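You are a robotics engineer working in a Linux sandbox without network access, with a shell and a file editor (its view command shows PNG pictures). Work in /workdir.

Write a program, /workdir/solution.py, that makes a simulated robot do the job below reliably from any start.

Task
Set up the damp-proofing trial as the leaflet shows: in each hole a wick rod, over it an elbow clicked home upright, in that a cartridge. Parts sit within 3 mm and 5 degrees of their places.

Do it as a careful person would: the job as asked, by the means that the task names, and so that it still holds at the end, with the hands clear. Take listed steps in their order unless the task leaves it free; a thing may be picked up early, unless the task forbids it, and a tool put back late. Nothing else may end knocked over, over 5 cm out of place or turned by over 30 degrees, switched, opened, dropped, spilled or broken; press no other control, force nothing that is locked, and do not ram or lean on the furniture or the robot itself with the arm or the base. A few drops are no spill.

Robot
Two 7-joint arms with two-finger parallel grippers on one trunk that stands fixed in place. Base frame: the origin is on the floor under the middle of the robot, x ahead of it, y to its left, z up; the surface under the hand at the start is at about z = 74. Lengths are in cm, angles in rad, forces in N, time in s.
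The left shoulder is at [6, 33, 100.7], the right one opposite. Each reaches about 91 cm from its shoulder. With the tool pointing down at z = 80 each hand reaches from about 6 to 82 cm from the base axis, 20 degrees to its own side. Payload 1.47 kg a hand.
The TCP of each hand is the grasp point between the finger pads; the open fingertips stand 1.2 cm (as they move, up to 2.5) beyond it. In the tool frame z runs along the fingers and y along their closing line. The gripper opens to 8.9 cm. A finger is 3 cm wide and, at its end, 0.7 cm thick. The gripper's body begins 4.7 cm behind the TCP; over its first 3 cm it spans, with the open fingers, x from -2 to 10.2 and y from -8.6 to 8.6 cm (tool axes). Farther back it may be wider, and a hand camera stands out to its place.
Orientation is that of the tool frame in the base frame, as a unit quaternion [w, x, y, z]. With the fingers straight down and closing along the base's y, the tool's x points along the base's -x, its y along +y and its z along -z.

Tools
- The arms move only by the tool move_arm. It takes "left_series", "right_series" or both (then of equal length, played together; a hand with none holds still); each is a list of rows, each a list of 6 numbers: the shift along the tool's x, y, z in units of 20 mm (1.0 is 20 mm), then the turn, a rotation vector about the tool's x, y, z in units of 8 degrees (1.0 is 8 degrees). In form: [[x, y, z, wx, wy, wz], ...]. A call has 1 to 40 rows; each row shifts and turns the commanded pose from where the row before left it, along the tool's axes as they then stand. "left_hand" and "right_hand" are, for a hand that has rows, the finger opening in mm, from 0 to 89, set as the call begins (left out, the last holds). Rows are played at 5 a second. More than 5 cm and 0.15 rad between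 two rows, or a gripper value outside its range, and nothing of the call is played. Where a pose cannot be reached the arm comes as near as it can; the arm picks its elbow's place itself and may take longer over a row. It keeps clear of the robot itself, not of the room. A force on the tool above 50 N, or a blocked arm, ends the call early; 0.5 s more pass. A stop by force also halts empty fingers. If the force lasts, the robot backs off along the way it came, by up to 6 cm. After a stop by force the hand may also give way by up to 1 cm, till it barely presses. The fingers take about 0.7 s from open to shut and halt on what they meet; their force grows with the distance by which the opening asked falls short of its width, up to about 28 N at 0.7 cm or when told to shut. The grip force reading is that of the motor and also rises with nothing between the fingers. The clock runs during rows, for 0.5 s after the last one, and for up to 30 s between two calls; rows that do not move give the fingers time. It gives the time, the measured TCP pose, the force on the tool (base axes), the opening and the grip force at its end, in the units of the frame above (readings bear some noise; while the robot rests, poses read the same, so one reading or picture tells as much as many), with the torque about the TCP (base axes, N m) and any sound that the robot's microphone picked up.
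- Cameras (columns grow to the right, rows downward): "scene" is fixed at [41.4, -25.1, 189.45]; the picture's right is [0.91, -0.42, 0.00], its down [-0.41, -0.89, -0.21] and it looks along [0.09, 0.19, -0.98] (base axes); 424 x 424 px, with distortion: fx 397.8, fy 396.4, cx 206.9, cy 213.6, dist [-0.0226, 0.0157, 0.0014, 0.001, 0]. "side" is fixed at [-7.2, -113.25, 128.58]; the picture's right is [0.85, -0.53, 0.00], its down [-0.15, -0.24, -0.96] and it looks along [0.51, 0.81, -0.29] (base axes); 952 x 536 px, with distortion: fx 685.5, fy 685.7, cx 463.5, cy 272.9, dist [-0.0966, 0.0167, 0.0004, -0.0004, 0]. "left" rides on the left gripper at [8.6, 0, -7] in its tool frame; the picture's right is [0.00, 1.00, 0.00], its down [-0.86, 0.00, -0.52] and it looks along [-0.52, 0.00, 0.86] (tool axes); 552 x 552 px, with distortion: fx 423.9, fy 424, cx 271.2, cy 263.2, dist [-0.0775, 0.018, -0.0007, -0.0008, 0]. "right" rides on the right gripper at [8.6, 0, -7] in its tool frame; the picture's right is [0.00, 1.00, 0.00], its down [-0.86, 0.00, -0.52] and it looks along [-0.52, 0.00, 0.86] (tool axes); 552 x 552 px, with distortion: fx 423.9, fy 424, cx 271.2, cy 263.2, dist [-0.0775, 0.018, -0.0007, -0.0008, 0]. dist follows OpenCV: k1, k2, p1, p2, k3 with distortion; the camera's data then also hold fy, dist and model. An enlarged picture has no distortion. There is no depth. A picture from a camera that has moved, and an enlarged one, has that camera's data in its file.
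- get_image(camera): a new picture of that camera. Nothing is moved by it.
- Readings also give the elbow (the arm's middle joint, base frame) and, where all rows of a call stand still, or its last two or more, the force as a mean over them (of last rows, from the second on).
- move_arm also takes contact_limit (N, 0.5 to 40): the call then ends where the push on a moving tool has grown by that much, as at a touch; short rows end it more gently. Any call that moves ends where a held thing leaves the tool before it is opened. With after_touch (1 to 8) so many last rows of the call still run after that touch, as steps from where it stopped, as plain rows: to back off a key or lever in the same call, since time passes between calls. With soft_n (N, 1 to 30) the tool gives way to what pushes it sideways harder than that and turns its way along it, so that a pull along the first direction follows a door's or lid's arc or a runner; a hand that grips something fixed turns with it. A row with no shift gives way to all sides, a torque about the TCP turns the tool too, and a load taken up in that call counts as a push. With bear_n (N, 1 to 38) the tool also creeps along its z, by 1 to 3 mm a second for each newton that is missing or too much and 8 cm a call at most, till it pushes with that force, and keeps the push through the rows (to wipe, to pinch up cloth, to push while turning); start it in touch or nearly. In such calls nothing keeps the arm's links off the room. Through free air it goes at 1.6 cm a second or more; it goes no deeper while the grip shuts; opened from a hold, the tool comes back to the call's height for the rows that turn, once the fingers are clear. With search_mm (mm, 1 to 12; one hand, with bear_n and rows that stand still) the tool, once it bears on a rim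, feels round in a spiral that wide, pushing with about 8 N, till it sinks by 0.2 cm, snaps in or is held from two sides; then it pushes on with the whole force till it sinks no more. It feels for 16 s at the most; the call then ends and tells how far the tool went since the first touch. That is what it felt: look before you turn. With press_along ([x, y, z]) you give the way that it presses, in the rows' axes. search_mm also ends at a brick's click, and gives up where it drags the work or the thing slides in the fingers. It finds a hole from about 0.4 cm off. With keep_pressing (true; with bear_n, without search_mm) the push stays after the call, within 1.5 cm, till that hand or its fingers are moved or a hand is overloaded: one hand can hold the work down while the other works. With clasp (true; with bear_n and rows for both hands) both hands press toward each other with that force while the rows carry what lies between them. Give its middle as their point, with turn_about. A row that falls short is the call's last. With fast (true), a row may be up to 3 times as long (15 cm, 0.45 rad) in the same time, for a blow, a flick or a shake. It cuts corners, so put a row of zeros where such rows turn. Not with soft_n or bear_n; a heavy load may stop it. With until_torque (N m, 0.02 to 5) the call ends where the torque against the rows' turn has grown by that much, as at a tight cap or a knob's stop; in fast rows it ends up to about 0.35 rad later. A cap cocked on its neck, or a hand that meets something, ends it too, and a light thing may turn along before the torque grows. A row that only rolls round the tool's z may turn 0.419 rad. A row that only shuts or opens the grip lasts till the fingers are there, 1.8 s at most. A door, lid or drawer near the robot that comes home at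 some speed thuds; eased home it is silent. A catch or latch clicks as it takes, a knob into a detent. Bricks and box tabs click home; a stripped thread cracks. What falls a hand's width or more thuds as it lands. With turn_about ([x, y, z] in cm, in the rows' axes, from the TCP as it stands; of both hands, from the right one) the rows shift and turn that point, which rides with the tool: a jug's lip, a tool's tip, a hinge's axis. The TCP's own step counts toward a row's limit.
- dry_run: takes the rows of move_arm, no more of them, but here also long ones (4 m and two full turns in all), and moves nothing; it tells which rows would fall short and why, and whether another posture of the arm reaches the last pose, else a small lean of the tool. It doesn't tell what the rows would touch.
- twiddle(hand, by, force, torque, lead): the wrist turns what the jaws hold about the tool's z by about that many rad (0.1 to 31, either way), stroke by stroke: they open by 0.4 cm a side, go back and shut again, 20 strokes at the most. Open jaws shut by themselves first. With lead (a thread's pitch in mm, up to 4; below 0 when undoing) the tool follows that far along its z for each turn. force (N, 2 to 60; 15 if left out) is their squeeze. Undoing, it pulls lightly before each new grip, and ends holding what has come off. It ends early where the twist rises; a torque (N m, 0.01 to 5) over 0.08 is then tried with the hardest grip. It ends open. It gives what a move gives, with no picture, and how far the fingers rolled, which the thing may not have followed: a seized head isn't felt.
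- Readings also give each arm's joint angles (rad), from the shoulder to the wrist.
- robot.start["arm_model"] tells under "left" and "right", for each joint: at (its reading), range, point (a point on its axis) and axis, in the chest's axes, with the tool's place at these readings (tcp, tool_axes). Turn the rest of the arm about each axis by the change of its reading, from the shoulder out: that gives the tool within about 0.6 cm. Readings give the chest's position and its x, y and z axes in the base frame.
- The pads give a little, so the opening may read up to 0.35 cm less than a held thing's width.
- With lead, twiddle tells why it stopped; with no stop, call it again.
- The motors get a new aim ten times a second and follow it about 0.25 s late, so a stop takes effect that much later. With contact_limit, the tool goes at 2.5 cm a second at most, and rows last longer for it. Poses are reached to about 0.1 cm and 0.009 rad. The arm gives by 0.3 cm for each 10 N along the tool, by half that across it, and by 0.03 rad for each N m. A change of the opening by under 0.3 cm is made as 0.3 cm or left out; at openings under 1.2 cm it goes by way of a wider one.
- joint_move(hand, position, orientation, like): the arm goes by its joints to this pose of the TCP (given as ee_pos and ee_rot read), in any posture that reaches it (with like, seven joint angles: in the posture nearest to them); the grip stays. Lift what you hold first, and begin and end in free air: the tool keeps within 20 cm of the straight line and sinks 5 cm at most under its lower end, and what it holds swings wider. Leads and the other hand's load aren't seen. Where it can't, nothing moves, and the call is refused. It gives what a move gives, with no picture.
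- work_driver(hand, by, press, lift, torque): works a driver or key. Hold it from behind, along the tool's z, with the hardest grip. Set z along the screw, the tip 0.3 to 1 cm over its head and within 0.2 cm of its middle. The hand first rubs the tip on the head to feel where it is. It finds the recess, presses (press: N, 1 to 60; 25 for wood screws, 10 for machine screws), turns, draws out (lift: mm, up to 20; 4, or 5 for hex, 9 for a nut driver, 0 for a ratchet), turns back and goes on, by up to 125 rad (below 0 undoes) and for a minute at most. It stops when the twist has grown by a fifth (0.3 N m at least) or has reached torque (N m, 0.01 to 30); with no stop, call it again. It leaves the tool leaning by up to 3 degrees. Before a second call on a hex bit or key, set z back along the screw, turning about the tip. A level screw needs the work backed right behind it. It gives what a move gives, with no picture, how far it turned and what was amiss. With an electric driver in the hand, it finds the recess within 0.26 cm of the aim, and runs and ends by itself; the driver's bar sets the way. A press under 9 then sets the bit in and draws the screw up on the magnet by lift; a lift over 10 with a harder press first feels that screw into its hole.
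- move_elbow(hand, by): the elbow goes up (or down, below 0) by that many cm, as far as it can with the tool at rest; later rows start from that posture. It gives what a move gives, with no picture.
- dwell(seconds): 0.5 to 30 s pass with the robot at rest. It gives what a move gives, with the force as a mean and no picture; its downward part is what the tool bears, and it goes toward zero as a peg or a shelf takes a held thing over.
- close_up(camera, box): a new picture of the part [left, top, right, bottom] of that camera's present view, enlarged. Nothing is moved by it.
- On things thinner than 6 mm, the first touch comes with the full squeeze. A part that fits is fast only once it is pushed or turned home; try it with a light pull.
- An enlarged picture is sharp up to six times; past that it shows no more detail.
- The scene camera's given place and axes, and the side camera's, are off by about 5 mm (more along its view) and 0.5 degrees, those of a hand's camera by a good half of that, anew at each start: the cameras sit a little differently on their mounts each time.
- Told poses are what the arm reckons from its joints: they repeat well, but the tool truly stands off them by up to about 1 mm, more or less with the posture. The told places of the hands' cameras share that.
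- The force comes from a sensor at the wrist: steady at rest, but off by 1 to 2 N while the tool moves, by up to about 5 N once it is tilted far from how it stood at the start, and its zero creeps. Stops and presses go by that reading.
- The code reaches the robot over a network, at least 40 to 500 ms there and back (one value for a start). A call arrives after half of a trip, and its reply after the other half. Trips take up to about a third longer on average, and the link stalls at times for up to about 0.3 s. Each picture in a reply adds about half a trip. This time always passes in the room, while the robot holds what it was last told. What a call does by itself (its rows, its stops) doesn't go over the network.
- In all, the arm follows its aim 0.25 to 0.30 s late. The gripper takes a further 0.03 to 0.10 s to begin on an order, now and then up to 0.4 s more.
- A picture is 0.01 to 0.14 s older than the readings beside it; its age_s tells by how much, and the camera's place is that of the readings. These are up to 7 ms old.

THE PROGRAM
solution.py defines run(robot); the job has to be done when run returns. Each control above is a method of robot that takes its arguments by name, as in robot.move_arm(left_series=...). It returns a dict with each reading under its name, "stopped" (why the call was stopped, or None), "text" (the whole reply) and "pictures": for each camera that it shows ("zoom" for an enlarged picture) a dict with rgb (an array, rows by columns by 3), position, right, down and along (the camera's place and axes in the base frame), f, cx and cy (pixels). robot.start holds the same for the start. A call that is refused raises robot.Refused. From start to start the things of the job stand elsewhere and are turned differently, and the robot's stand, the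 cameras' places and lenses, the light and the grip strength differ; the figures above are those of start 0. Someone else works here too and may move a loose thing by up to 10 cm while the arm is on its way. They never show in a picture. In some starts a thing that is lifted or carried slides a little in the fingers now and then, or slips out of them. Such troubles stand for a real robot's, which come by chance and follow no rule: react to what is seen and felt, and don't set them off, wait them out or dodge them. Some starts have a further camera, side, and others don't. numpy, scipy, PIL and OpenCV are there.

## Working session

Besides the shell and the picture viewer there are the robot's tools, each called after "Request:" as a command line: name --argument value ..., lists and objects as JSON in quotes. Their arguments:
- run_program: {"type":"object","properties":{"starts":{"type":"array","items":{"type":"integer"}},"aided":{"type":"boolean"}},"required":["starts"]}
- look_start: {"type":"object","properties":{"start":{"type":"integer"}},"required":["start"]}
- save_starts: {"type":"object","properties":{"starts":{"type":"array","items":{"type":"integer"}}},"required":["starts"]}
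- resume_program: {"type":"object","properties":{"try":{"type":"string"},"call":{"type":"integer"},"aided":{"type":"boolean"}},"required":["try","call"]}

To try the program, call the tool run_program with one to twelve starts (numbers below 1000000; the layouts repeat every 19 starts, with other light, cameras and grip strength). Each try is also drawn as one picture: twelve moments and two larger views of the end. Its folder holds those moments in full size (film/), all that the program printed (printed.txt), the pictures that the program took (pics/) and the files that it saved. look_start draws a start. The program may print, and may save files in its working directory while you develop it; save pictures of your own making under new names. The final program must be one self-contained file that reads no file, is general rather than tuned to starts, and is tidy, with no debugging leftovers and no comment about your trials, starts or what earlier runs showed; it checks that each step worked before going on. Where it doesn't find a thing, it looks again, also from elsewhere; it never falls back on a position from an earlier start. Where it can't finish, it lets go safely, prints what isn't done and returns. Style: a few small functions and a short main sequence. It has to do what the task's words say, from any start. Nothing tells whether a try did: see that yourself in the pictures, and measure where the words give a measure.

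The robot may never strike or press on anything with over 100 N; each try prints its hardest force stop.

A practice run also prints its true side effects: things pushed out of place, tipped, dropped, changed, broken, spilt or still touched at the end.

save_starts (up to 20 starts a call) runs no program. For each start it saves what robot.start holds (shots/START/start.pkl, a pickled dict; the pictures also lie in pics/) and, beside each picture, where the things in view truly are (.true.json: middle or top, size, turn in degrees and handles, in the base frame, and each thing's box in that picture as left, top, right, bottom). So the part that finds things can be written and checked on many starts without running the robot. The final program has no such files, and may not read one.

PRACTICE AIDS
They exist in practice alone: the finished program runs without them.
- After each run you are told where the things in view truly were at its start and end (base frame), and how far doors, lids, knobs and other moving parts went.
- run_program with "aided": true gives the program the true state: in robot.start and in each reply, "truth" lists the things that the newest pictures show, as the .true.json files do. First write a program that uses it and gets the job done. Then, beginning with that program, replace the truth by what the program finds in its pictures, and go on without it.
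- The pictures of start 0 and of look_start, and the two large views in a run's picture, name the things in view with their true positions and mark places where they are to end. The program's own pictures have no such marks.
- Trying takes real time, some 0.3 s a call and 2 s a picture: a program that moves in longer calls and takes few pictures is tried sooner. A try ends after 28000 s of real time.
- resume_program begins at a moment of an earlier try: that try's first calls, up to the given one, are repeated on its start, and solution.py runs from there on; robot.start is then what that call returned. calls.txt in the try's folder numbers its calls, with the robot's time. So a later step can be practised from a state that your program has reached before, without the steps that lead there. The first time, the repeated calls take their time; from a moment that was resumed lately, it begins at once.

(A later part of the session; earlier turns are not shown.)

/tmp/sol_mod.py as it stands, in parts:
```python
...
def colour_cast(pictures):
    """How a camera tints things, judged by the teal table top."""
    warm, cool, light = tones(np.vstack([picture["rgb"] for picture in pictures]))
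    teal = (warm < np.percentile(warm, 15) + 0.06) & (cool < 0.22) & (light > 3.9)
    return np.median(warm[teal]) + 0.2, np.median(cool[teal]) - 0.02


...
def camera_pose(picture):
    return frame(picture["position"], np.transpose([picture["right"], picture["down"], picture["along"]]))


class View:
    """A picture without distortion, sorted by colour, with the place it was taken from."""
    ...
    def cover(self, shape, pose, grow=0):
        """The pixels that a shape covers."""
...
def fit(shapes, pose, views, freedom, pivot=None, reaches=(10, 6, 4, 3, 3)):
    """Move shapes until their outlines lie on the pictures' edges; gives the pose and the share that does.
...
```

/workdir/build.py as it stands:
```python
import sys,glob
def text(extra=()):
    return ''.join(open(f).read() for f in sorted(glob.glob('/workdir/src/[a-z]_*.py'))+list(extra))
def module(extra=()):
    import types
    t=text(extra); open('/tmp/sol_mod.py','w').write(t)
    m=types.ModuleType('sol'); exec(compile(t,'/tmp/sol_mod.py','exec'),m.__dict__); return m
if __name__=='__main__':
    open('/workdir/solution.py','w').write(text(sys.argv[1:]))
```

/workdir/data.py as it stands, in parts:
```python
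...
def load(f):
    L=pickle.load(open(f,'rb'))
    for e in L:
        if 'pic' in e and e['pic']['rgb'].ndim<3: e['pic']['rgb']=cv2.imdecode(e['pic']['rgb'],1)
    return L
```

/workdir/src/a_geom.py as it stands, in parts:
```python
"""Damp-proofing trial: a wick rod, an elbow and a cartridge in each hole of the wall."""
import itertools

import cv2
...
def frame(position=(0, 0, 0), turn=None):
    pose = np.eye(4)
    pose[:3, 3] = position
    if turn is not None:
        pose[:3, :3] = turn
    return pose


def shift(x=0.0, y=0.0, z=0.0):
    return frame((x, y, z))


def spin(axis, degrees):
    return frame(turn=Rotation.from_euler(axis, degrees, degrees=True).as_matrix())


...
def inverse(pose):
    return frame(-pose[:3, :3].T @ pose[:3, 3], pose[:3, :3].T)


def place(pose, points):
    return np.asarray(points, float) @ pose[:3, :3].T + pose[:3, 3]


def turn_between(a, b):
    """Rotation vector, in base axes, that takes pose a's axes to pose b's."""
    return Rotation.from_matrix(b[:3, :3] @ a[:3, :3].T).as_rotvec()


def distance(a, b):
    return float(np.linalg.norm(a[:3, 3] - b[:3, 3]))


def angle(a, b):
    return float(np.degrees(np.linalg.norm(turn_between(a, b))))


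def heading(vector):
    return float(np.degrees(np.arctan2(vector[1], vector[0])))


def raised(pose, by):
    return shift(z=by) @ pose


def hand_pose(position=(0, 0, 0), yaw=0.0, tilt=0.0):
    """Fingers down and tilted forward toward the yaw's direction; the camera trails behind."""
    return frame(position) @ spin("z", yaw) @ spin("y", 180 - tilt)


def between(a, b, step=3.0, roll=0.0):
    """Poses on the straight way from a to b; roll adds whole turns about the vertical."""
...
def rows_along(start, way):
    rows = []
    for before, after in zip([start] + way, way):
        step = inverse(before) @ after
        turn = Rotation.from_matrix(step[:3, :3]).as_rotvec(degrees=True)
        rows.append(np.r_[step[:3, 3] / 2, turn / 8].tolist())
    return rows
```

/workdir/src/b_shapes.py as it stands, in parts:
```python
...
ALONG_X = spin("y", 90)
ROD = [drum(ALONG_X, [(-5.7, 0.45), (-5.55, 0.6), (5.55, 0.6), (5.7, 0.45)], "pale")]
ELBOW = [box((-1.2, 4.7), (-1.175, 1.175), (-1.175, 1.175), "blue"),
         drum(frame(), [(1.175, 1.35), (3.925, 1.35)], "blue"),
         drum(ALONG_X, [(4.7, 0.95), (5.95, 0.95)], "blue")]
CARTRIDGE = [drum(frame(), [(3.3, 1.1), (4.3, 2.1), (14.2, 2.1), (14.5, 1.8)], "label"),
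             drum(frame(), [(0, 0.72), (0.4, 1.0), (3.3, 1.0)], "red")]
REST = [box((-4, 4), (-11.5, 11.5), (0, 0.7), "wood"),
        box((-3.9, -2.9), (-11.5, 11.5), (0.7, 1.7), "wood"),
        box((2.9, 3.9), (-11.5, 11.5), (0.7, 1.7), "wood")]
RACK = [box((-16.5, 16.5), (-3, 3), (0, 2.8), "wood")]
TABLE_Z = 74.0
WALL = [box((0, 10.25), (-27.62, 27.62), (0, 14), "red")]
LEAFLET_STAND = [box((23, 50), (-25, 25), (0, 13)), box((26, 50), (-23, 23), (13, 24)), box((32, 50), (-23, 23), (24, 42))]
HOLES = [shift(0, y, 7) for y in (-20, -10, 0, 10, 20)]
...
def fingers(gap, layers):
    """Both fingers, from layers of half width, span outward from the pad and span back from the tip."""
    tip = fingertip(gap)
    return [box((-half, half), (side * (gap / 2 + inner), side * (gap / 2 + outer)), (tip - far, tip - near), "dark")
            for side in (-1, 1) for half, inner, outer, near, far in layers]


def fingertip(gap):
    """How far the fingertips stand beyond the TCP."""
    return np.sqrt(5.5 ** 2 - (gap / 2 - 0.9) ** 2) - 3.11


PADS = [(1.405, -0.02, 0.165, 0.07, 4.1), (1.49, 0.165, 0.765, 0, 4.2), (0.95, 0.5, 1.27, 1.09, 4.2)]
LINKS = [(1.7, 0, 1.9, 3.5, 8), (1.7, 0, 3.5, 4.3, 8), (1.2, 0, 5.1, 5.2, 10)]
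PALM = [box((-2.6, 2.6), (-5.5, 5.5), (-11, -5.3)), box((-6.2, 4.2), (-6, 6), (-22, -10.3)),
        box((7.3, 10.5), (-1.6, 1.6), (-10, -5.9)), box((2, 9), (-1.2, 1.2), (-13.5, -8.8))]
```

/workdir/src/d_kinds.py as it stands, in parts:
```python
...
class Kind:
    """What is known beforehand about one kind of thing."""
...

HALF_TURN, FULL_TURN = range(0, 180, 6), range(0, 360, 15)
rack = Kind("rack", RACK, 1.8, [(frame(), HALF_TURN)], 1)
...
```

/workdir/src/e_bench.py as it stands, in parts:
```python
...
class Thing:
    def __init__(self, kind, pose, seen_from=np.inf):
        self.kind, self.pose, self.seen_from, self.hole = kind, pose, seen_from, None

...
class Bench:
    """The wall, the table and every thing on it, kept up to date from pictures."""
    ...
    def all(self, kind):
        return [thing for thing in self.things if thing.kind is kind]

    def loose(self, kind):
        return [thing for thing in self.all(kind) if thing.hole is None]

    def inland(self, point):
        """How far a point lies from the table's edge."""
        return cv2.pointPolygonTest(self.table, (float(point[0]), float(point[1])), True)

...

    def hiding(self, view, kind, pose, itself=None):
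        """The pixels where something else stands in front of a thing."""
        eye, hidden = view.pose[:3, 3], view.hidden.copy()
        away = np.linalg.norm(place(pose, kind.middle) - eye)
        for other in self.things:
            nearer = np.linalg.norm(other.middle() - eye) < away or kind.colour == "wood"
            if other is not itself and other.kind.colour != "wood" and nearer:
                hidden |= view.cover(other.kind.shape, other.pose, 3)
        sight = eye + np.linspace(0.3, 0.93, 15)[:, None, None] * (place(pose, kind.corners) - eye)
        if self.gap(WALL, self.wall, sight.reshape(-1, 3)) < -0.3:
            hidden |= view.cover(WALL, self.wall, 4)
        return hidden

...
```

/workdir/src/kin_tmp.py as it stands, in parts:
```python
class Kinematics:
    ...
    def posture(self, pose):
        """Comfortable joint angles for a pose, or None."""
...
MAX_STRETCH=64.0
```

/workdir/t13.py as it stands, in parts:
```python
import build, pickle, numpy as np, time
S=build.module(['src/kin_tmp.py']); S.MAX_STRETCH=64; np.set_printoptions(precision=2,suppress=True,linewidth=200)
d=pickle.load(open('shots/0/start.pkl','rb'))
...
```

```bash
cd /workdir && python3 - <<'EOF'
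t=open('src/a_geom.py').read()
t=t.replace("import itertools\n","import functools\nimport itertools\n")
t=t.replace('''def raised(pose, by):''','''def wrapped(degrees):
    return (degrees + 180) % 360 - 180


def raised(pose, by):''')
open('src/a_geom.py','w').write(t)

t=open('src/b_shapes.py').read()
t+='''

@functools.lru_cache(None)
def hand_skin(gap):
    """Points all over the gripper at this opening."""
    return np.vstack([solid.skin(1.0) for solid in fingers(gap, PADS)]
                     + [solid.skin(2.2) for solid in fingers(gap, LINKS) + PALM])
'''
open('src/b_shapes.py','w').write(t)

t=open('src/d_kinds.py').read()
t=t[:t.index('HALF_TURN, FULL')]+'''class Part(Kind):
    """A kind of thing that goes into the wall: where it sits, from where it comes and how it may be held."""

    def __init__(self, name, shape, girth, postures, seat, way_in, grips, turns):
        super().__init__(name, shape, girth, postures)
        self.seat, self.way_in, self.grips = seat, np.array(way_in, float), grips
        self.turns = [spin("z", yaw) for yaw in turns]


class Grip:
    """A point between the fingertips, laid on a point of the part; across is its place along their width."""

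    def __init__(self, width, point, tilt, across=0.0, yaw=0.0, cost=0.0, final=True):
        self.width, self.cost, self.final = width, cost, final
        self.pose = hand_pose(point, yaw, tilt) @ shift(across, 0, -fingertip(width))


HALF_TURN, FULL_TURN = range(0, 180, 6), range(0, 360, 15)
rack = Kind("rack", RACK, 1.8, [(frame(), HALF_TURN)], 1)
rest = Kind("wick rest", REST, 1.0, [(frame(), HALF_TURN)], 1)
rod = Part(
    "wick rod", ROD, 0.4, [(shift(z=0.6), HALF_TURN), (shift(z=2.0), HALF_TURN)],
    seat=shift(2.92), way_in=(9.6, 0, 0), turns=(0, 180),
    grips=[Grip(1.2, (x, 0, z), tilt, 1.49, cost=abs(tilt - 12) / 30 + z + abs(x - 1.2) / 4)
           for x in (1.2, -0.5, -2.5) for z in (-0.75, -0.4) for tilt in (12, 4, 24)])
elbow = Part(
    "elbow", ELBOW, 0.8, [(shift(z=1.175), FULL_TURN), (shift(z=1.2) @ spin("x", 87), FULL_TURN),
                          (shift(z=1.2) @ spin("x", -87), FULL_TURN), (shift(z=1.3) @ spin("y", -90), FULL_TURN)],
    seat=shift(-4.7), way_in=(5.0, 0, 0), turns=(0,),
    grips=[Grip(2.35, (4.15, 0, -0.7), 4, 1.49)]
    + [Grip(2.7, (0, 0, 1.7), 0, yaw=yaw, cost=1, final=False) for yaw in range(0, 360, 30)]
    + [Grip(2.7, (0, 0, 2.5), tilt, yaw=yaw, cost=2, final=False) for yaw in (-90, 90) for tilt in (-45, 45)]
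    + [Grip(2.35, (2.0, 0, 0.2), tilt, yaw=yaw, cost=2, final=False) for yaw, tilt in ((0, -45), (180, 45))])
cartridge = Part(
    "cartridge", CARTRIDGE, 1.5, [(frame(), [0]), (shift(z=2.1) @ ALONG_X, FULL_TURN)],
    seat=shift(-4.7, 0, 1.2), way_in=(0, 0, -4.0), turns=FULL_TURN,
    grips=[Grip(4.2, (np.sin(np.radians(tilt)), 0, 11.7 - np.cos(np.radians(tilt))), tilt, cost=abs(tilt) / 60)
           for tilt in (0, 15, -15, 30, -33, 45, 60)])
'''
open('src/d_kinds.py','w').write(t)

k=open('src/kin_tmp.py').read()
k='\n\n# ---------------------------------------------------------------- the arms\n\nMAX_STRETCH = 63.5\n\n\n'+k.lstrip('\n')
k+='''
    def winding(self, pose):
        """The hand's turn about the vertical, from 0 to 360 degrees between the ends of the last joint's range."""
        return (heading(pose[:3, 1]) - 90 - heading(pose[:3, 3] - self.points[0]) - 8 * self.side) % 360

    def strain(self, pose):
        """How awkward a pose is; infinite if it is of no use."""
        lean, stretch = np.degrees(np.arccos(np.clip(-pose[2, 2], -1, 1))), self.stretch(pose)
        if lean > 63 or abs(pose[2, 1]) > 0.12 or stretch > MAX_STRETCH:
            return np.inf
        return lean / 60 + max(0, stretch - 55) / 6 + max(0, abs(self.winding(pose) - 180) - 140) / 60

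    def within_reach(self, pose):
        """The pose, drawn toward the shoulder if it lies too far out."""
        back = (self.points[0] - pose[:3, 3]) * (1, 1, 0)
        for _ in range(40):
            if self.stretch(pose) > MAX_STRETCH - 0.5:
                pose = frame(back / np.linalg.norm(back)) @ pose
        return pose

    def whole_turns(self, start, start_joint, goal, goal_joint):
        """The whole turns about the vertical that keep the last joint in its range between two poses."""
        swing = heading(goal[:3, 3] - self.points[0]) - heading(start[:3, 3] - self.points[0])
        needed = self.side * np.degrees(goal_joint - start_joint) + swing
        return round((needed - np.degrees(turn_between(start, goal)[2])) / 360)


class Setback(Exception):
    """A step went wrong and has to be taken again."""


class Arm(Kinematics):
    """One arm with its gripper and its camera."""

    def __init__(self, robot, name):
        super().__init__(robot.start, name)
        self.robot, self.name, self.reply = robot, name, robot.start
        self.aim, self.opening, self.snapped = self.pose, 8.9, False
        self.cast, self.camera_error = (0, 0), frame()
        self.rest_pose = hand_pose((22, 50 * self.side, 112), 50 * self.side + 50 * self.side)

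    def read(self, what):
        return np.array(self.reply[f"{self.name}_{what}"], float)

    @property
    def pose(self):
        return frame(self.read("ee_pos"), Rotation.from_quat(np.roll(self.read("ee_rot"), -1)).as_matrix())

    @property
    def gap(self):
        return float(self.read("finger_gap"))

    def follow(self, way, opening=None, **options):
        """Move along poses; tells why the move ended early, if it did."""
        if opening is not None:
            self.opening, options[f"{self.name}_hand"] = opening, 10 * opening
        for first in range(0, len(way), 40):
            piece = way[first:first + 40]
            self.reply = self.robot.move_arm(**{f"{self.name}_series": rows_along(self.aim, piece)}, **options)
            self.snapped |= "snap" in self.reply["text"]
            stop = self.reply["stopped"] or ("out of reach" if "out of reach" in self.reply["text"] else None)
            self.aim = self.pose if stop else piece[-1]
            if stop:
                return stop
        return None

    def go(self, pose, step=2.5, **options):
        return self.follow(between(self.aim, pose, step), **options)

    def settle(self, pose):
        """Go to a pose and take out what the arm sags."""
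        stop = self.go(pose, 1.0)
        for _ in range(2):
            if not stop and (distance(self.pose, pose) > 0.03 or angle(self.pose, pose) > 0.2):
                stop = self.go(pose @ inverse(self.pose) @ self.aim)
                self.aim = self.aim if stop else pose
        return stop

    def jaws(self, opening):
        self.follow([self.aim] * 4, opening)

    def can_follow(self, way):
        coarse = way[::-1][::-(-len(way) // 40)][::-1]
        reply = self.robot.dry_run(**{f"{self.name}_series": rows_along(self.aim, coarse)})
        return "would fall short" not in reply["text"]

    def swing_to(self, pose):
        """Go by the joints to a pose in free air, in a comfortable posture."""
        joints = self.posture(pose)
        if joints is None:
            raise Setback("out of reach")
        orientation = np.roll(Rotation.from_matrix(pose[:3, :3]).as_quat(), 1)
        try:
            self.reply = self.robot.joint_move(hand=self.name, position=pose[:3, 3].tolist(),
                                               orientation=orientation.tolist(), like=joints.tolist())
        except self.robot.Refused as refusal:
            raise Setback(str(refusal)) from refusal
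        self.aim = self.pose

    def photograph(self):
        return self.robot.get_image(camera=self.name)["pictures"][self.name]

    def view(self, picture, pose, gap):
        view = View(picture, camera_pose(picture) @ self.camera_error, self.cast)
        view.hidden = view.cover(fingers(gap, PADS + LINKS[:2]), pose, 3)
        return view

    def look(self):
        return self.view(self.photograph(), self.pose, self.gap)

    def calibrate(self, shots):
        """Find the camera's tint, and its true place from where the open fingers show in its pictures."""
        picture, pose, gap = shots[0]
        self.cast = colour_cast([shot[0] for shot in shots])
        mount = inverse(pose) @ camera_pose(picture)
        view = View({**picture, "rgb": np.max([shot[0]["rgb"] for shot in shots], 0)}, mount, self.cast)
        view.hidden[-70:] = True
        moved, share = fit([fingers(gap, PADS)], frame(), [(view, view.hidden)], (0.2, 0.2, 0.4, 0.17, 0.17, 0.17),
                           mount, reaches=(30, 20, 12, 8, 5, 3, 3))
        if share > 0.5:
            self.camera_error = inverse(moved @ mount) @ mount
'''
open('src/f_arm.py','w').write(k)

t=open('src/e_bench.py').read()
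t=t.replace('''    def hiding(self, view''','''    def room(self, poses, skin, ignore=()):
        """The least distance, up to 3 cm, between a moving skin and the wall or the things."""
        points, least = np.vstack([place(pose, skin) for pose in poses]), 3.0
        standing = [(thing.kind.shape, thing.pose) for thing in self.things if thing not in ignore]
        for shape, pose in [(WALL, self.wall), (LEAFLET_STAND, self.wall)] + standing:
            corners = place(pose, np.vstack([solid.corners for solid in shape]))
            near = points[np.all((points > corners.min(0) - least) & (points < corners.max(0) + least), 1)]
            if len(near):
                least = min(least, self.gap(shape, pose, near))
        return min(least, 2 * (points[:, 2].min() - TABLE_Z))

    def hiding(self, view''')
open('src/e_bench.py','w').write(t)
EOF
cat > src/g_plan.py <<'EOF'


# ---------------------------------------------------------------- planning

HOVER, LIFT = 7.0, 2.5


def back_off(pose, by):
    return pose @ shift(z=-by)


def skin_with(kind, held, gap):
    """The hand's skin together with that of the part it holds."""
    return np.vstack([hand_skin(round(gap, 1)), place(held, kind.skin)])


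def routes(bench, arm, start, goal, skin, turns=0, ignore=()):
    """Clear ways between two poses, the low and straight ones first."""
    tight = min(1.0, bench.room([start, goal], skin, ignore) - 0.1)
    middle = (start[:3, 3] + goal[:3, 3]) / 2
    detours = (None, middle - (12, 0, 0), (start[0, 3], goal[1, 3]), (goal[0, 3], start[1, 3]))
    for rise, detour in itertools.product((0, 2.5, 5, 8, 12, 16, 20, 24), detours):
        height = max(start[2, 3], goal[2, 3]) + rise
        first, last = [arm.within_reach(raised(pose, height - pose[2, 3])) for pose in (start, goal)]
        across = between(first, last, roll=turns)
        if detour is not None:
            bend = np.interp(np.linspace(0, 1, len(across) + 1)[1:], (0, 0.5, 1), (0, 1, 0))
            aside = np.r_[detour[:2] - (first[:2, 3] + last[:2, 3]) / 2, 0]
            across = [frame(aside * part) @ pose for part, pose in zip(bend, across)]
            across = [pose for a, b in zip([first] + across, across) for pose in between(a, b)]
        ends = between(start, first, 2.0), between(last, goal, 2.0)
        if (max(map(arm.stretch, across)) < MAX_STRETCH and bench.room(across, skin, ignore) > 1.0
                and bench.room(ends[0] + ends[1], skin, ignore) > tight):
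            yield ends[0] + across + ends[1]


class Stance:
    """The hand at one end of a move, with the poses it passes through there."""

    def __init__(self, bench, arm, grip, pose, passes, ignore):
        self.bench, self.arm, self.grip, self.pose, self.passes, self.ignore = bench, arm, grip, pose, passes, ignore
        self.cost, self.winding, self.misses = arm.strain(pose), arm.winding(pose), 0

    @functools.cached_property
    def joints(self):
        return self.arm.posture(self.pose)

    @functools.cached_property
    def opening(self):
        """How wide the fingers have room to open; None if the hand has no room or reach."""
        poses, width = self.passes(self.pose), self.grip.width
        if max(map(self.arm.stretch, poses)) > MAX_STRETCH + 0.5:
            return None
        for opening, margin in ((width + 2.0, 0.55), (width + 1.0, 0.25)):
            if (self.bench.room(poses, hand_skin(round(opening, 1)), self.ignore) > margin
                    and self.bench.room([self.pose], hand_skin(width), self.ignore) > 0.25):
                return opening if self.joints is not None else None
        return None


class Goal:
    """Where a part is to go: into a hole, given as its pose, or onto the table."""

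    def __init__(self, bench, kind, pose, hole=None):
        self.bench, self.kind, self.pose, self.hole = bench, kind, pose, hole
        self.way_in = np.array([0, 0, -LIFT]) if hole is None else bench.wall[:3, :3] @ kind.way_in
        self.direction = self.way_in / np.linalg.norm(self.way_in)

    def ready(self, hand):
        """The hand's pose just before the part goes in."""
        return frame(-self.way_in) @ hand

    def deepest(self, hand):
        """The hand's pose with the part home, or as far in as the fingers may go."""
        if self.hole is None or self.kind is not rod:
            return hand
        tips = place(inverse(self.bench.wall) @ hand, hand_skin(1.2))
        return frame(-self.direction * max(0, tips[tips[:, 2] < 14.5, 0].max() + 0.5)) @ hand

    def passes(self, hand):
        end = self.deepest(hand)
        poses = between(self.ready(hand), end) + [self.ready(hand), back_off(end, 4)]
        return poses + ([frame(-self.direction * by) @ end for by in (7, 10, 13)] if self.kind is rod else [])

    def stances(self, arm, grip, ignore):
        ignore = ignore + [thing for thing in self.bench.things if self.hole is not None and thing.hole == self.hole]
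        hands = [self.pose @ turn @ grip.pose for turn in self.kind.turns]
        stances = [Stance(self.bench, arm, grip, self.deepest(hand), lambda _, hand=hand: self.passes(hand), ignore)
                   for hand in hands]
        for stance, hand in zip(stances, hands):
            stance.ready = self.ready(hand)
        return [stance for stance in stances if np.isfinite(stance.cost)]


class Move:
    """One arm's way of taking a thing to a goal."""

    def __init__(self, thing, goal, pick, drop, cost):
        self.thing, self.goal, self.pick, self.drop, self.cost, self.arm = thing, goal, pick, drop, cost, pick.arm

    def works(self):
        pick, drop, arm = self.pick, self.drop, self.arm
        if pick.misses > 1 or pick.opening is None or drop.opening is None:
            return False
        skin = skin_with(self.thing.kind, inverse(pick.pose) @ self.thing.pose, pick.grip.width)
        turns = arm.whole_turns(pick.pose, pick.joints[6], drop.pose, drop.joints[6])
        way = next(routes(pick.bench, arm, raised(pick.pose, LIFT), drop.ready, skin, turns, drop.ignore), None)
        pick.misses += way is None
        return way is not None


def picks_of(bench, arms, thing):
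    """The ways to take hold of a thing, by arm and grip."""
    def approach(pose):
        return [back_off(pose, by) for by in (0, 1.5, 3, 5, HOVER)]

    picks = {}
    for arm, grip in itertools.product(arms, thing.kind.grips):
        stances = [Stance(bench, arm, grip, thing.pose @ turn @ grip.pose, approach, [thing]) for turn in thing.kind.turns]
        picks[arm, grip] = [stance for stance in stances if np.isfinite(stance.cost)]
    return picks


def best_move(picks, goal, favourite=None):
    """The easiest move that works, given the picks of each thing."""
    moves = []
    for thing in picks:
        for (arm, grip), stances in picks[thing].items():
            if stances and (grip.final or goal.hole is None):
                base = grip.cost + distance(thing.pose, goal.pose) / 80 + thing.setbacks + 0.3 * (arm is not favourite)
                moves += [Move(thing, goal, pick, drop, base + pick.cost + drop.cost + abs(pick.winding - drop.winding) / 300)
                          for drop in goal.stances(arm, grip, [thing]) for pick in stances]
    return next((move for move in sorted(moves, key=lambda move: move.cost) if move.works()), None)


def in_the_way(bench, point):
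    """Whether something tall here would hinder the hands at the rods and the holes."""
    x, y, _ = place(inverse(bench.wall), point)
    return x < 0 and abs(y) < 30


def free_spots(bench, thing, near, keep_off):
    """Places on the table, well apart, where a thing has room to stand; the handiest first."""
    column = np.array([(0, 0, z) for z in (2, 5, 9, 13)], float) + (0, 0, TABLE_Z)
    others = [other for other in bench.things if other is not thing]
    rated = []
    for x, y in itertools.product(np.arange(-24, 20, 2.0), np.arange(-60, 61, 2.0)):
        spot = place(bench.wall, (x, y, 0)) * (1, 1, 0)
        behind = x > -6 and abs(y) < 34
        if behind or bench.inland(spot) < 6 or keep_off and in_the_way(bench, spot):
            continue
        if keep_off and any(other.kind in (rod, elbow) and other.hole is None
                            and np.linalg.norm(other.middle()[:2] - spot[:2]) < 16 for other in others):
            continue
        room = min([bench.gap(other.kind.shape, other.pose, column + spot) for other in others
                    if np.linalg.norm(other.middle()[:2] - spot[:2]) < other.kind.size / 2 + 10] + [9.0])
        if room > 4:
            rated.append((np.linalg.norm(spot[:2] - near[:2]) - 4 * room - 2 * min(bench.inland(spot), 12), spot))
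    spots = []
    for _, spot in sorted(rated, key=lambda pair: pair[0]):
        if all(np.linalg.norm(spot - other) > 5 for other in spots):
            spots.append(spot)
    upright = frame(turn=bench.wall[:3, :3]) @ thing.kind.restings[0]
    return [frame(spot - upright[:3, :3] @ thing.kind.middle * (1, 1, 0)) @ upright for spot in spots]


def move_aside(bench, arms, thing, onward=None):
    """A move to a free spot: out of the way, or to where the thing can be taken on to a further goal."""
    picks, home = {thing: picks_of(bench, arms, thing)}, thing.pose
    if not any(stance.opening for stances in picks[thing].values() for stance in stances):
        return None
    near = thing.middle() if onward is None else place(onward.pose, (-12, 0, 0)) * 0.6 + thing.middle() * 0.4
    for spot in free_spots(bench, thing, near, keep_off=onward is None)[:25]:
        move = best_move(picks, Goal(bench, thing.kind, spot))
        if move and onward is not None:
            thing.pose = spot
            move = best_move({thing: picks_of(bench, arms, thing)}, onward) and move
            thing.pose = home
        if move:
            return move
    return None


def next_move(bench, arms, kind, hole, favourite):
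    """The move that puts a part into a hole, or else one that prepares for that."""
    goal = Goal(bench, kind, bench.wall @ HOLES[hole] @ kind.seat, hole)
    hindrances = [thing for thing in bench.loose(cartridge) if kind is not cartridge and in_the_way(bench, thing.middle())
                  and thing.middle()[2] > TABLE_Z + 4 and thing.setbacks < 4]
    things = sorted(bench.loose(kind), key=lambda thing: distance(thing.pose, goal.pose) + 80 * thing.setbacks)
    moves = itertools.chain(
        (move_aside(bench, arms, thing) for thing in sorted(hindrances, key=lambda thing: thing.pose[1, 3])),
        (best_move({thing: picks_of(bench, arms, thing) for thing in things}, goal, favourite) for _ in [goal]),
        (move_aside(bench, arms, thing, goal) for thing in things))
    return next(filter(None, moves), None)
EOF
sed -i 's/self.kind, self.pose, self.seen_from, self.hole = kind, pose, seen_from, None/self.kind, self.pose, self.seen_from = kind, pose, seen_from\n        self.hole, self.setbacks = None, 0/' src/e_bench.py
cat > t14.py <<'EOF'
import build, pickle, numpy as np, time, sys, truth, walls, glob, json, data
S=build.module(); np.set_printoptions(precision=1,suppress=True,linewidth=200)
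def thing(t):
    n=t['name']; c=np.array(t['centre'])
    if n=='wick rod': return S.Thing(S.rod,S.frame(c)@S.spin('z',t['yaw']+90))
    if n=='feed elbow': return S.Thing(S.elbow,S.frame(c)@S.spin('z',t['yaw']+90)@S.shift(-2.3,0,-1.325))
    if n=='fluid cartridge' and t['tilt']<5: return S.Thing(S.cartridge,S.frame(c-(0,0,7.2)))
    if n=='fluid cartridge': return S.Thing(S.cartridge,S.frame(c)@S.spin('z',180)@S.ALONG_X@S.shift(z=-7.25))
def make(s):
    x,y=walls.W[s]; wall=S.shift(x,y,74)
    b=S.Bench(wall,np.float32([[[x-27,y-65]],[[x+48,y-65]],[[x+48,y+65]],[[x-27,y+65]]]))
    b.things=[t for t in map(thing,truth.things(s)) if t]
    R=b.all(S.rod); P=R[0].pose.copy(); P[:3,3]=np.mean([r.pose[:3,3] for r in R],0)-(0,0,2)
    b.things+=[S.Thing(S.rest,P),S.Thing(S.rack,S.shift(x-6.875,y-36,74))]
    class Rb: start=pickle.load(open(f'shots/{s}/start.pkl','rb'))
    return b,[S.Arm(Rb,n) for n in ('left','right')]
def desc(m):
    def tl(P): return f"y{S.wrapped(S.heading(P[:3,1])-90):.0f}t{-np.degrees(np.arcsin(P[2,0])):.0f}"
    n=m.arm.whole_turns(m.pick.pose,m.pick.joints[6],m.drop.pose,m.drop.joints[6])
    return f"{m.arm.name[0].upper()}{m.thing.kind.name[0]}{m.goal.hole if m.goal.hole is not None else m.goal.pose[:2,3].round().astype(int).tolist()}"+(f"[{tl(m.pick.pose)}>{tl(m.drop.pose)}]" if m.thing.kind is S.cartridge or not m.pick.grip.final else '')+('@' if n else '')+(f"s{max(m.arm.stretch(m.drop.pose),m.arm.stretch(m.pick.pose)):.0f}" if max(m.arm.stretch(m.drop.pose),m.arm.stretch(m.pick.pose))>60 else '')
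if __name__=='__main__':
  for s in [int(a) for a in sys.argv[1:]] or range(19):
    b,arms=make(s); t0=time.time(); out=[]; fav=None
    for kind in (S.rod,S.elbow,S.cartridge):
        for hole in (4,3,2,1,0):
            for _ in range(8):
                m=S.next_move(b,arms,kind,hole,fav)
                if m is None: out.append(f'FAIL-{kind.name}{hole}'); break
                out.append(desc(m)); m.thing.pose=m.goal.pose; m.thing.hole=m.goal.hole; fav=m.arm
                if m.goal.hole is not None: break
    print(s,f'{time.time()-t0:.0f}s',len(out),' '.join(out),flush=True)
EOF
(python3 t14.py 0 1 2 3 4 5 6 7 8 > v/p1.txt 2>&1 &  python3 t14.py 9 10 11 12 13 14 15 16 17 18 > v/p2.txt 2>&1; wait); cat v/p1.txt v/p2.txt
```

```text
Traceback (most recent call last):
  File "/workdir/t14.py", line 2, in <module>
    S=build.module(); np.set_printoptions(precision=1,suppress=True,linewidth=200)
  File "/workdir/build.py", line 7, in module
    m=types.ModuleType('sol'); exec(compile(t,'/tmp/sol_mod.py','exec'),m.__dict__); return m
                                    ~~~~~~~^^^^^^^^^^^^^^^^^^^^^^^^^^^^
  File "/tmp/sol_mod.py", line 635
    def winding(self, pose):
IndentationError: unexpected indent
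Traceback (most recent call last):
  File "/workdir/t14.py", line 2, in <module>
    S=build.module(); np.set_printoptions(precision=1,suppress=True,linewidth=200)
  File "/workdir/build.py", line 7, in module
    m=types.ModuleType('sol'); exec(compile(t,'/tmp/sol_mod.py','exec'),m.__dict__); return m
                                    ~~~~~~~^^^^^^^^^^^^^^^^^^^^^^^^^^^^
  File "/tmp/sol_mod.py", line 635
    def winding(self, pose):
IndentationError: unexpected indent
```

```bash
cd /workdir && ls && wc -l src/*.py && cat src/a_geom.py src/b_shapes.py
```

```text
base.py
build.py
cam.py
data.py
dbg.py
kin.py
mont.py
pics
runs
shots
solution.py
src
start0
t1.py
t10.py
t11.py
t12.py
t13.py
t14.py
t2.py
t3.py
t4.py
t5.py
t6.py
t7.py
t8.py
t9.py
truth.py
v
walls.py
   89 src/a_geom.py
   89 src/b_shapes.py
  139 src/c_view.py
   25 src/collect.py
   55 src/d_kinds.py
  192 src/e_bench.py
  190 src/f_arm.py
  194 src/g_plan.py
   64 src/kin_tmp.py
 1037 total
"""Damp-proofing trial: a wick rod, an elbow and a cartridge in each hole of the wall."""
import functools
import itertools

import cv2
import numpy as np
from scipy.spatial.transform import Rotation


# ---------------------------------------------------------------- poses (4 x 4, cm, degrees)

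def frame(position=(0, 0, 0), turn=None):
    pose = np.eye(4)
    pose[:3, 3] = position
    if turn is not None:
        pose[:3, :3] = turn
    return pose


def shift(x=0.0, y=0.0, z=0.0):
    return frame((x, y, z))


def spin(axis, degrees):
    return frame(turn=Rotation.from_euler(axis, degrees, degrees=True).as_matrix())


def twist(vector):
    """The pose made of a shift and a rotation vector."""
    return frame(vector[:3], cv2.Rodrigues(np.asarray(vector[3:], float))[0])


def inverse(pose):
    return frame(-pose[:3, :3].T @ pose[:3, 3], pose[:3, :3].T)


def place(pose, points):
    return np.asarray(points, float) @ pose[:3, :3].T + pose[:3, 3]


def turn_between(a, b):
    """Rotation vector, in base axes, that takes pose a's axes to pose b's."""
    return Rotation.from_matrix(b[:3, :3] @ a[:3, :3].T).as_rotvec()


def distance(a, b):
    return float(np.linalg.norm(a[:3, 3] - b[:3, 3]))


def angle(a, b):
    return float(np.degrees(np.linalg.norm(turn_between(a, b))))


def heading(vector):
    return float(np.degrees(np.arctan2(vector[1], vector[0])))


def wrapped(degrees):
    return (degrees + 180) % 360 - 180


def raised(pose, by):
    return shift(z=by) @ pose


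def hand_pose(position=(0, 0, 0), yaw=0.0, tilt=0.0):
    """Fingers down and tilted forward toward the yaw's direction; the camera trails behind."""
    return frame(position) @ spin("z", yaw) @ spin("y", 180 - tilt)


def between(a, b, step=3.0, roll=0.0):
    """Poses on the straight way from a to b; roll adds whole turns about the vertical."""
    turn = turn_between(a, b)
    total = np.linalg.norm(turn + (0, 0, 2 * np.pi * roll)) + 0.3 * abs(roll)
    count = int(np.ceil(max(1, distance(a, b) / step, total / 0.13)))
    way = []
    for part in np.arange(1, count + 1) / count:
        axes = spin("z", 360 * roll * part) @ twist(np.r_[0, 0, 0, turn * part]) @ a
        way.append(frame(a[:3, 3] + part * (b[:3, 3] - a[:3, 3]), axes[:3, :3]))
    return way


def rows_along(start, way):
    rows = []
    for before, after in zip([start] + way, way):
        step = inverse(before) @ after
        turn = Rotation.from_matrix(step[:3, :3]).as_rotvec(degrees=True)
        rows.append(np.r_[step[:3, 3] / 2, turn / 8].tolist())
    return rows


# ---------------------------------------------------------------- shapes

class Solid:
    """A convex piece of a shape: its corners, and the box or cylinder that wraps them."""

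    def __init__(self, pose, corners, half, radius, colour):
        self.pose, self.half, self.radius, self.colour = pose, np.array(half), radius, colour
        self.corners = place(pose, corners)

    def gap(self, points):
        """Distance of points from the solid, below zero inside it."""
        beyond = np.abs(place(inverse(self.pose), points)) - self.half
        across = np.hypot(*np.maximum(beyond[:, :2], 0).T) + np.minimum(beyond[:, :2].max(1), 0) - self.radius
        outside = np.hypot(np.maximum(across, 0), np.maximum(beyond[:, 2], 0))
        return outside + np.minimum(np.maximum(across, beyond[:, 2]), 0)

    def skin(self, step):
        """Points spread over the surface."""
        spans = [np.linspace(-h, h, int(np.ceil(2 * h / step)) + 1) for h in self.half]
        if self.radius:
            local = [(*(self.radius * way), z) for way in circle(8) for z in spans[2]]
        else:
            local = [p for p in itertools.product(*spans) if np.any(np.abs(p) >= self.half)]
        return place(self.pose, local)


def circle(count):
    turns = np.linspace(0, 2 * np.pi, count, endpoint=False)
    return np.c_[np.cos(turns), np.sin(turns)]


def box(xs, ys, zs, colour=None):
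    spans = np.array([xs, ys, zs], float)
    half = np.abs(spans[:, 1] - spans[:, 0]) / 2
    return Solid(frame(spans.mean(1)), half * list(itertools.product((-1, 1), repeat=3)), half, 0, colour)


def drum(pose, profile, colour):
    """A turned solid about the pose's z; the profile lists heights with their radii."""
    low, high = profile[0][0], profile[-1][0]
    corners = [(*(radius * way), z - (low + high) / 2) for z, radius in profile for way in circle(40)]
    radius = max(radius for _, radius in profile)
    return Solid(pose @ shift(z=(low + high) / 2), corners, (0, 0, (high - low) / 2), radius, colour)


ALONG_X = spin("y", 90)
ROD = [drum(ALONG_X, [(-5.7, 0.45), (-5.55, 0.6), (5.55, 0.6), (5.7, 0.45)], "pale")]
ELBOW = [box((-1.2, 4.7), (-1.175, 1.175), (-1.175, 1.175), "blue"),
         drum(frame(), [(1.175, 1.35), (3.925, 1.35)], "blue"),
         drum(ALONG_X, [(4.7, 0.95), (5.95, 0.95)], "blue")]
CARTRIDGE = [drum(frame(), [(3.3, 1.1), (4.3, 2.1), (14.2, 2.1), (14.5, 1.8)], "label"),
             drum(frame(), [(0, 0.72), (0.4, 1.0), (3.3, 1.0)], "red")]
REST = [box((-4, 4), (-11.5, 11.5), (0, 0.7), "wood"),
        box((-3.9, -2.9), (-11.5, 11.5), (0.7, 1.7), "wood"),
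        box((2.9, 3.9), (-11.5, 11.5), (0.7, 1.7), "wood")]
RACK = [box((-16.5, 16.5), (-3, 3), (0, 2.8), "wood")]

TABLE_Z = 74.0
WALL = [box((0, 10.25), (-27.62, 27.62), (0, 14), "red")]
LEAFLET_STAND = [box((23, 50), (-25, 25), (0, 13)), box((26, 50), (-23, 23), (13, 24)), box((32, 50), (-23, 23), (24, 42))]
HOLES = [shift(0, y, 7) for y in (-20, -10, 0, 10, 20)]
MOUTH = [drum(shift(0.09, 0, 0.1) @ spin("y", 85.5), [(0, 1.09), (0.01, 1.09)], "dark")]


def fingers(gap, layers):
    """Both fingers, from layers of half width, span outward from the pad and span back from the tip."""
    tip = fingertip(gap)
    return [box((-half, half), (side * (gap / 2 + inner), side * (gap / 2 + outer)), (tip - far, tip - near), "dark")
            for side in (-1, 1) for half, inner, outer, near, far in layers]


def fingertip(gap):
    """How far the fingertips stand beyond the TCP."""
    return np.sqrt(5.5 ** 2 - (gap / 2 - 0.9) ** 2) - 3.11


PADS = [(1.405, -0.02, 0.165, 0.07, 4.1), (1.49, 0.165, 0.765, 0, 4.2), (0.95, 0.5, 1.27, 1.09, 4.2)]
LINKS = [(1.7, 0, 1.9, 3.5, 8), (1.7, 0, 3.5, 4.3, 8), (1.2, 0, 5.1, 5.2, 10)]
PALM = [box((-2.6, 2.6), (-5.5, 5.5), (-11, -5.3)), box((-6.2, 4.2), (-6, 6), (-22, -10.3)),
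        box((7.3, 10.5), (-1.6, 1.6), (-10, -5.9)), box((2, 9), (-1.2, 1.2), (-13.5, -8.8))]


@functools.lru_cache(None)
def hand_skin(gap):
    """Points all over the gripper at this opening."""
    return np.vstack([solid.skin(1.0) for solid in fingers(gap, PADS)]
                     + [solid.skin(2.2) for solid in fingers(gap, LINKS) + PALM])
```

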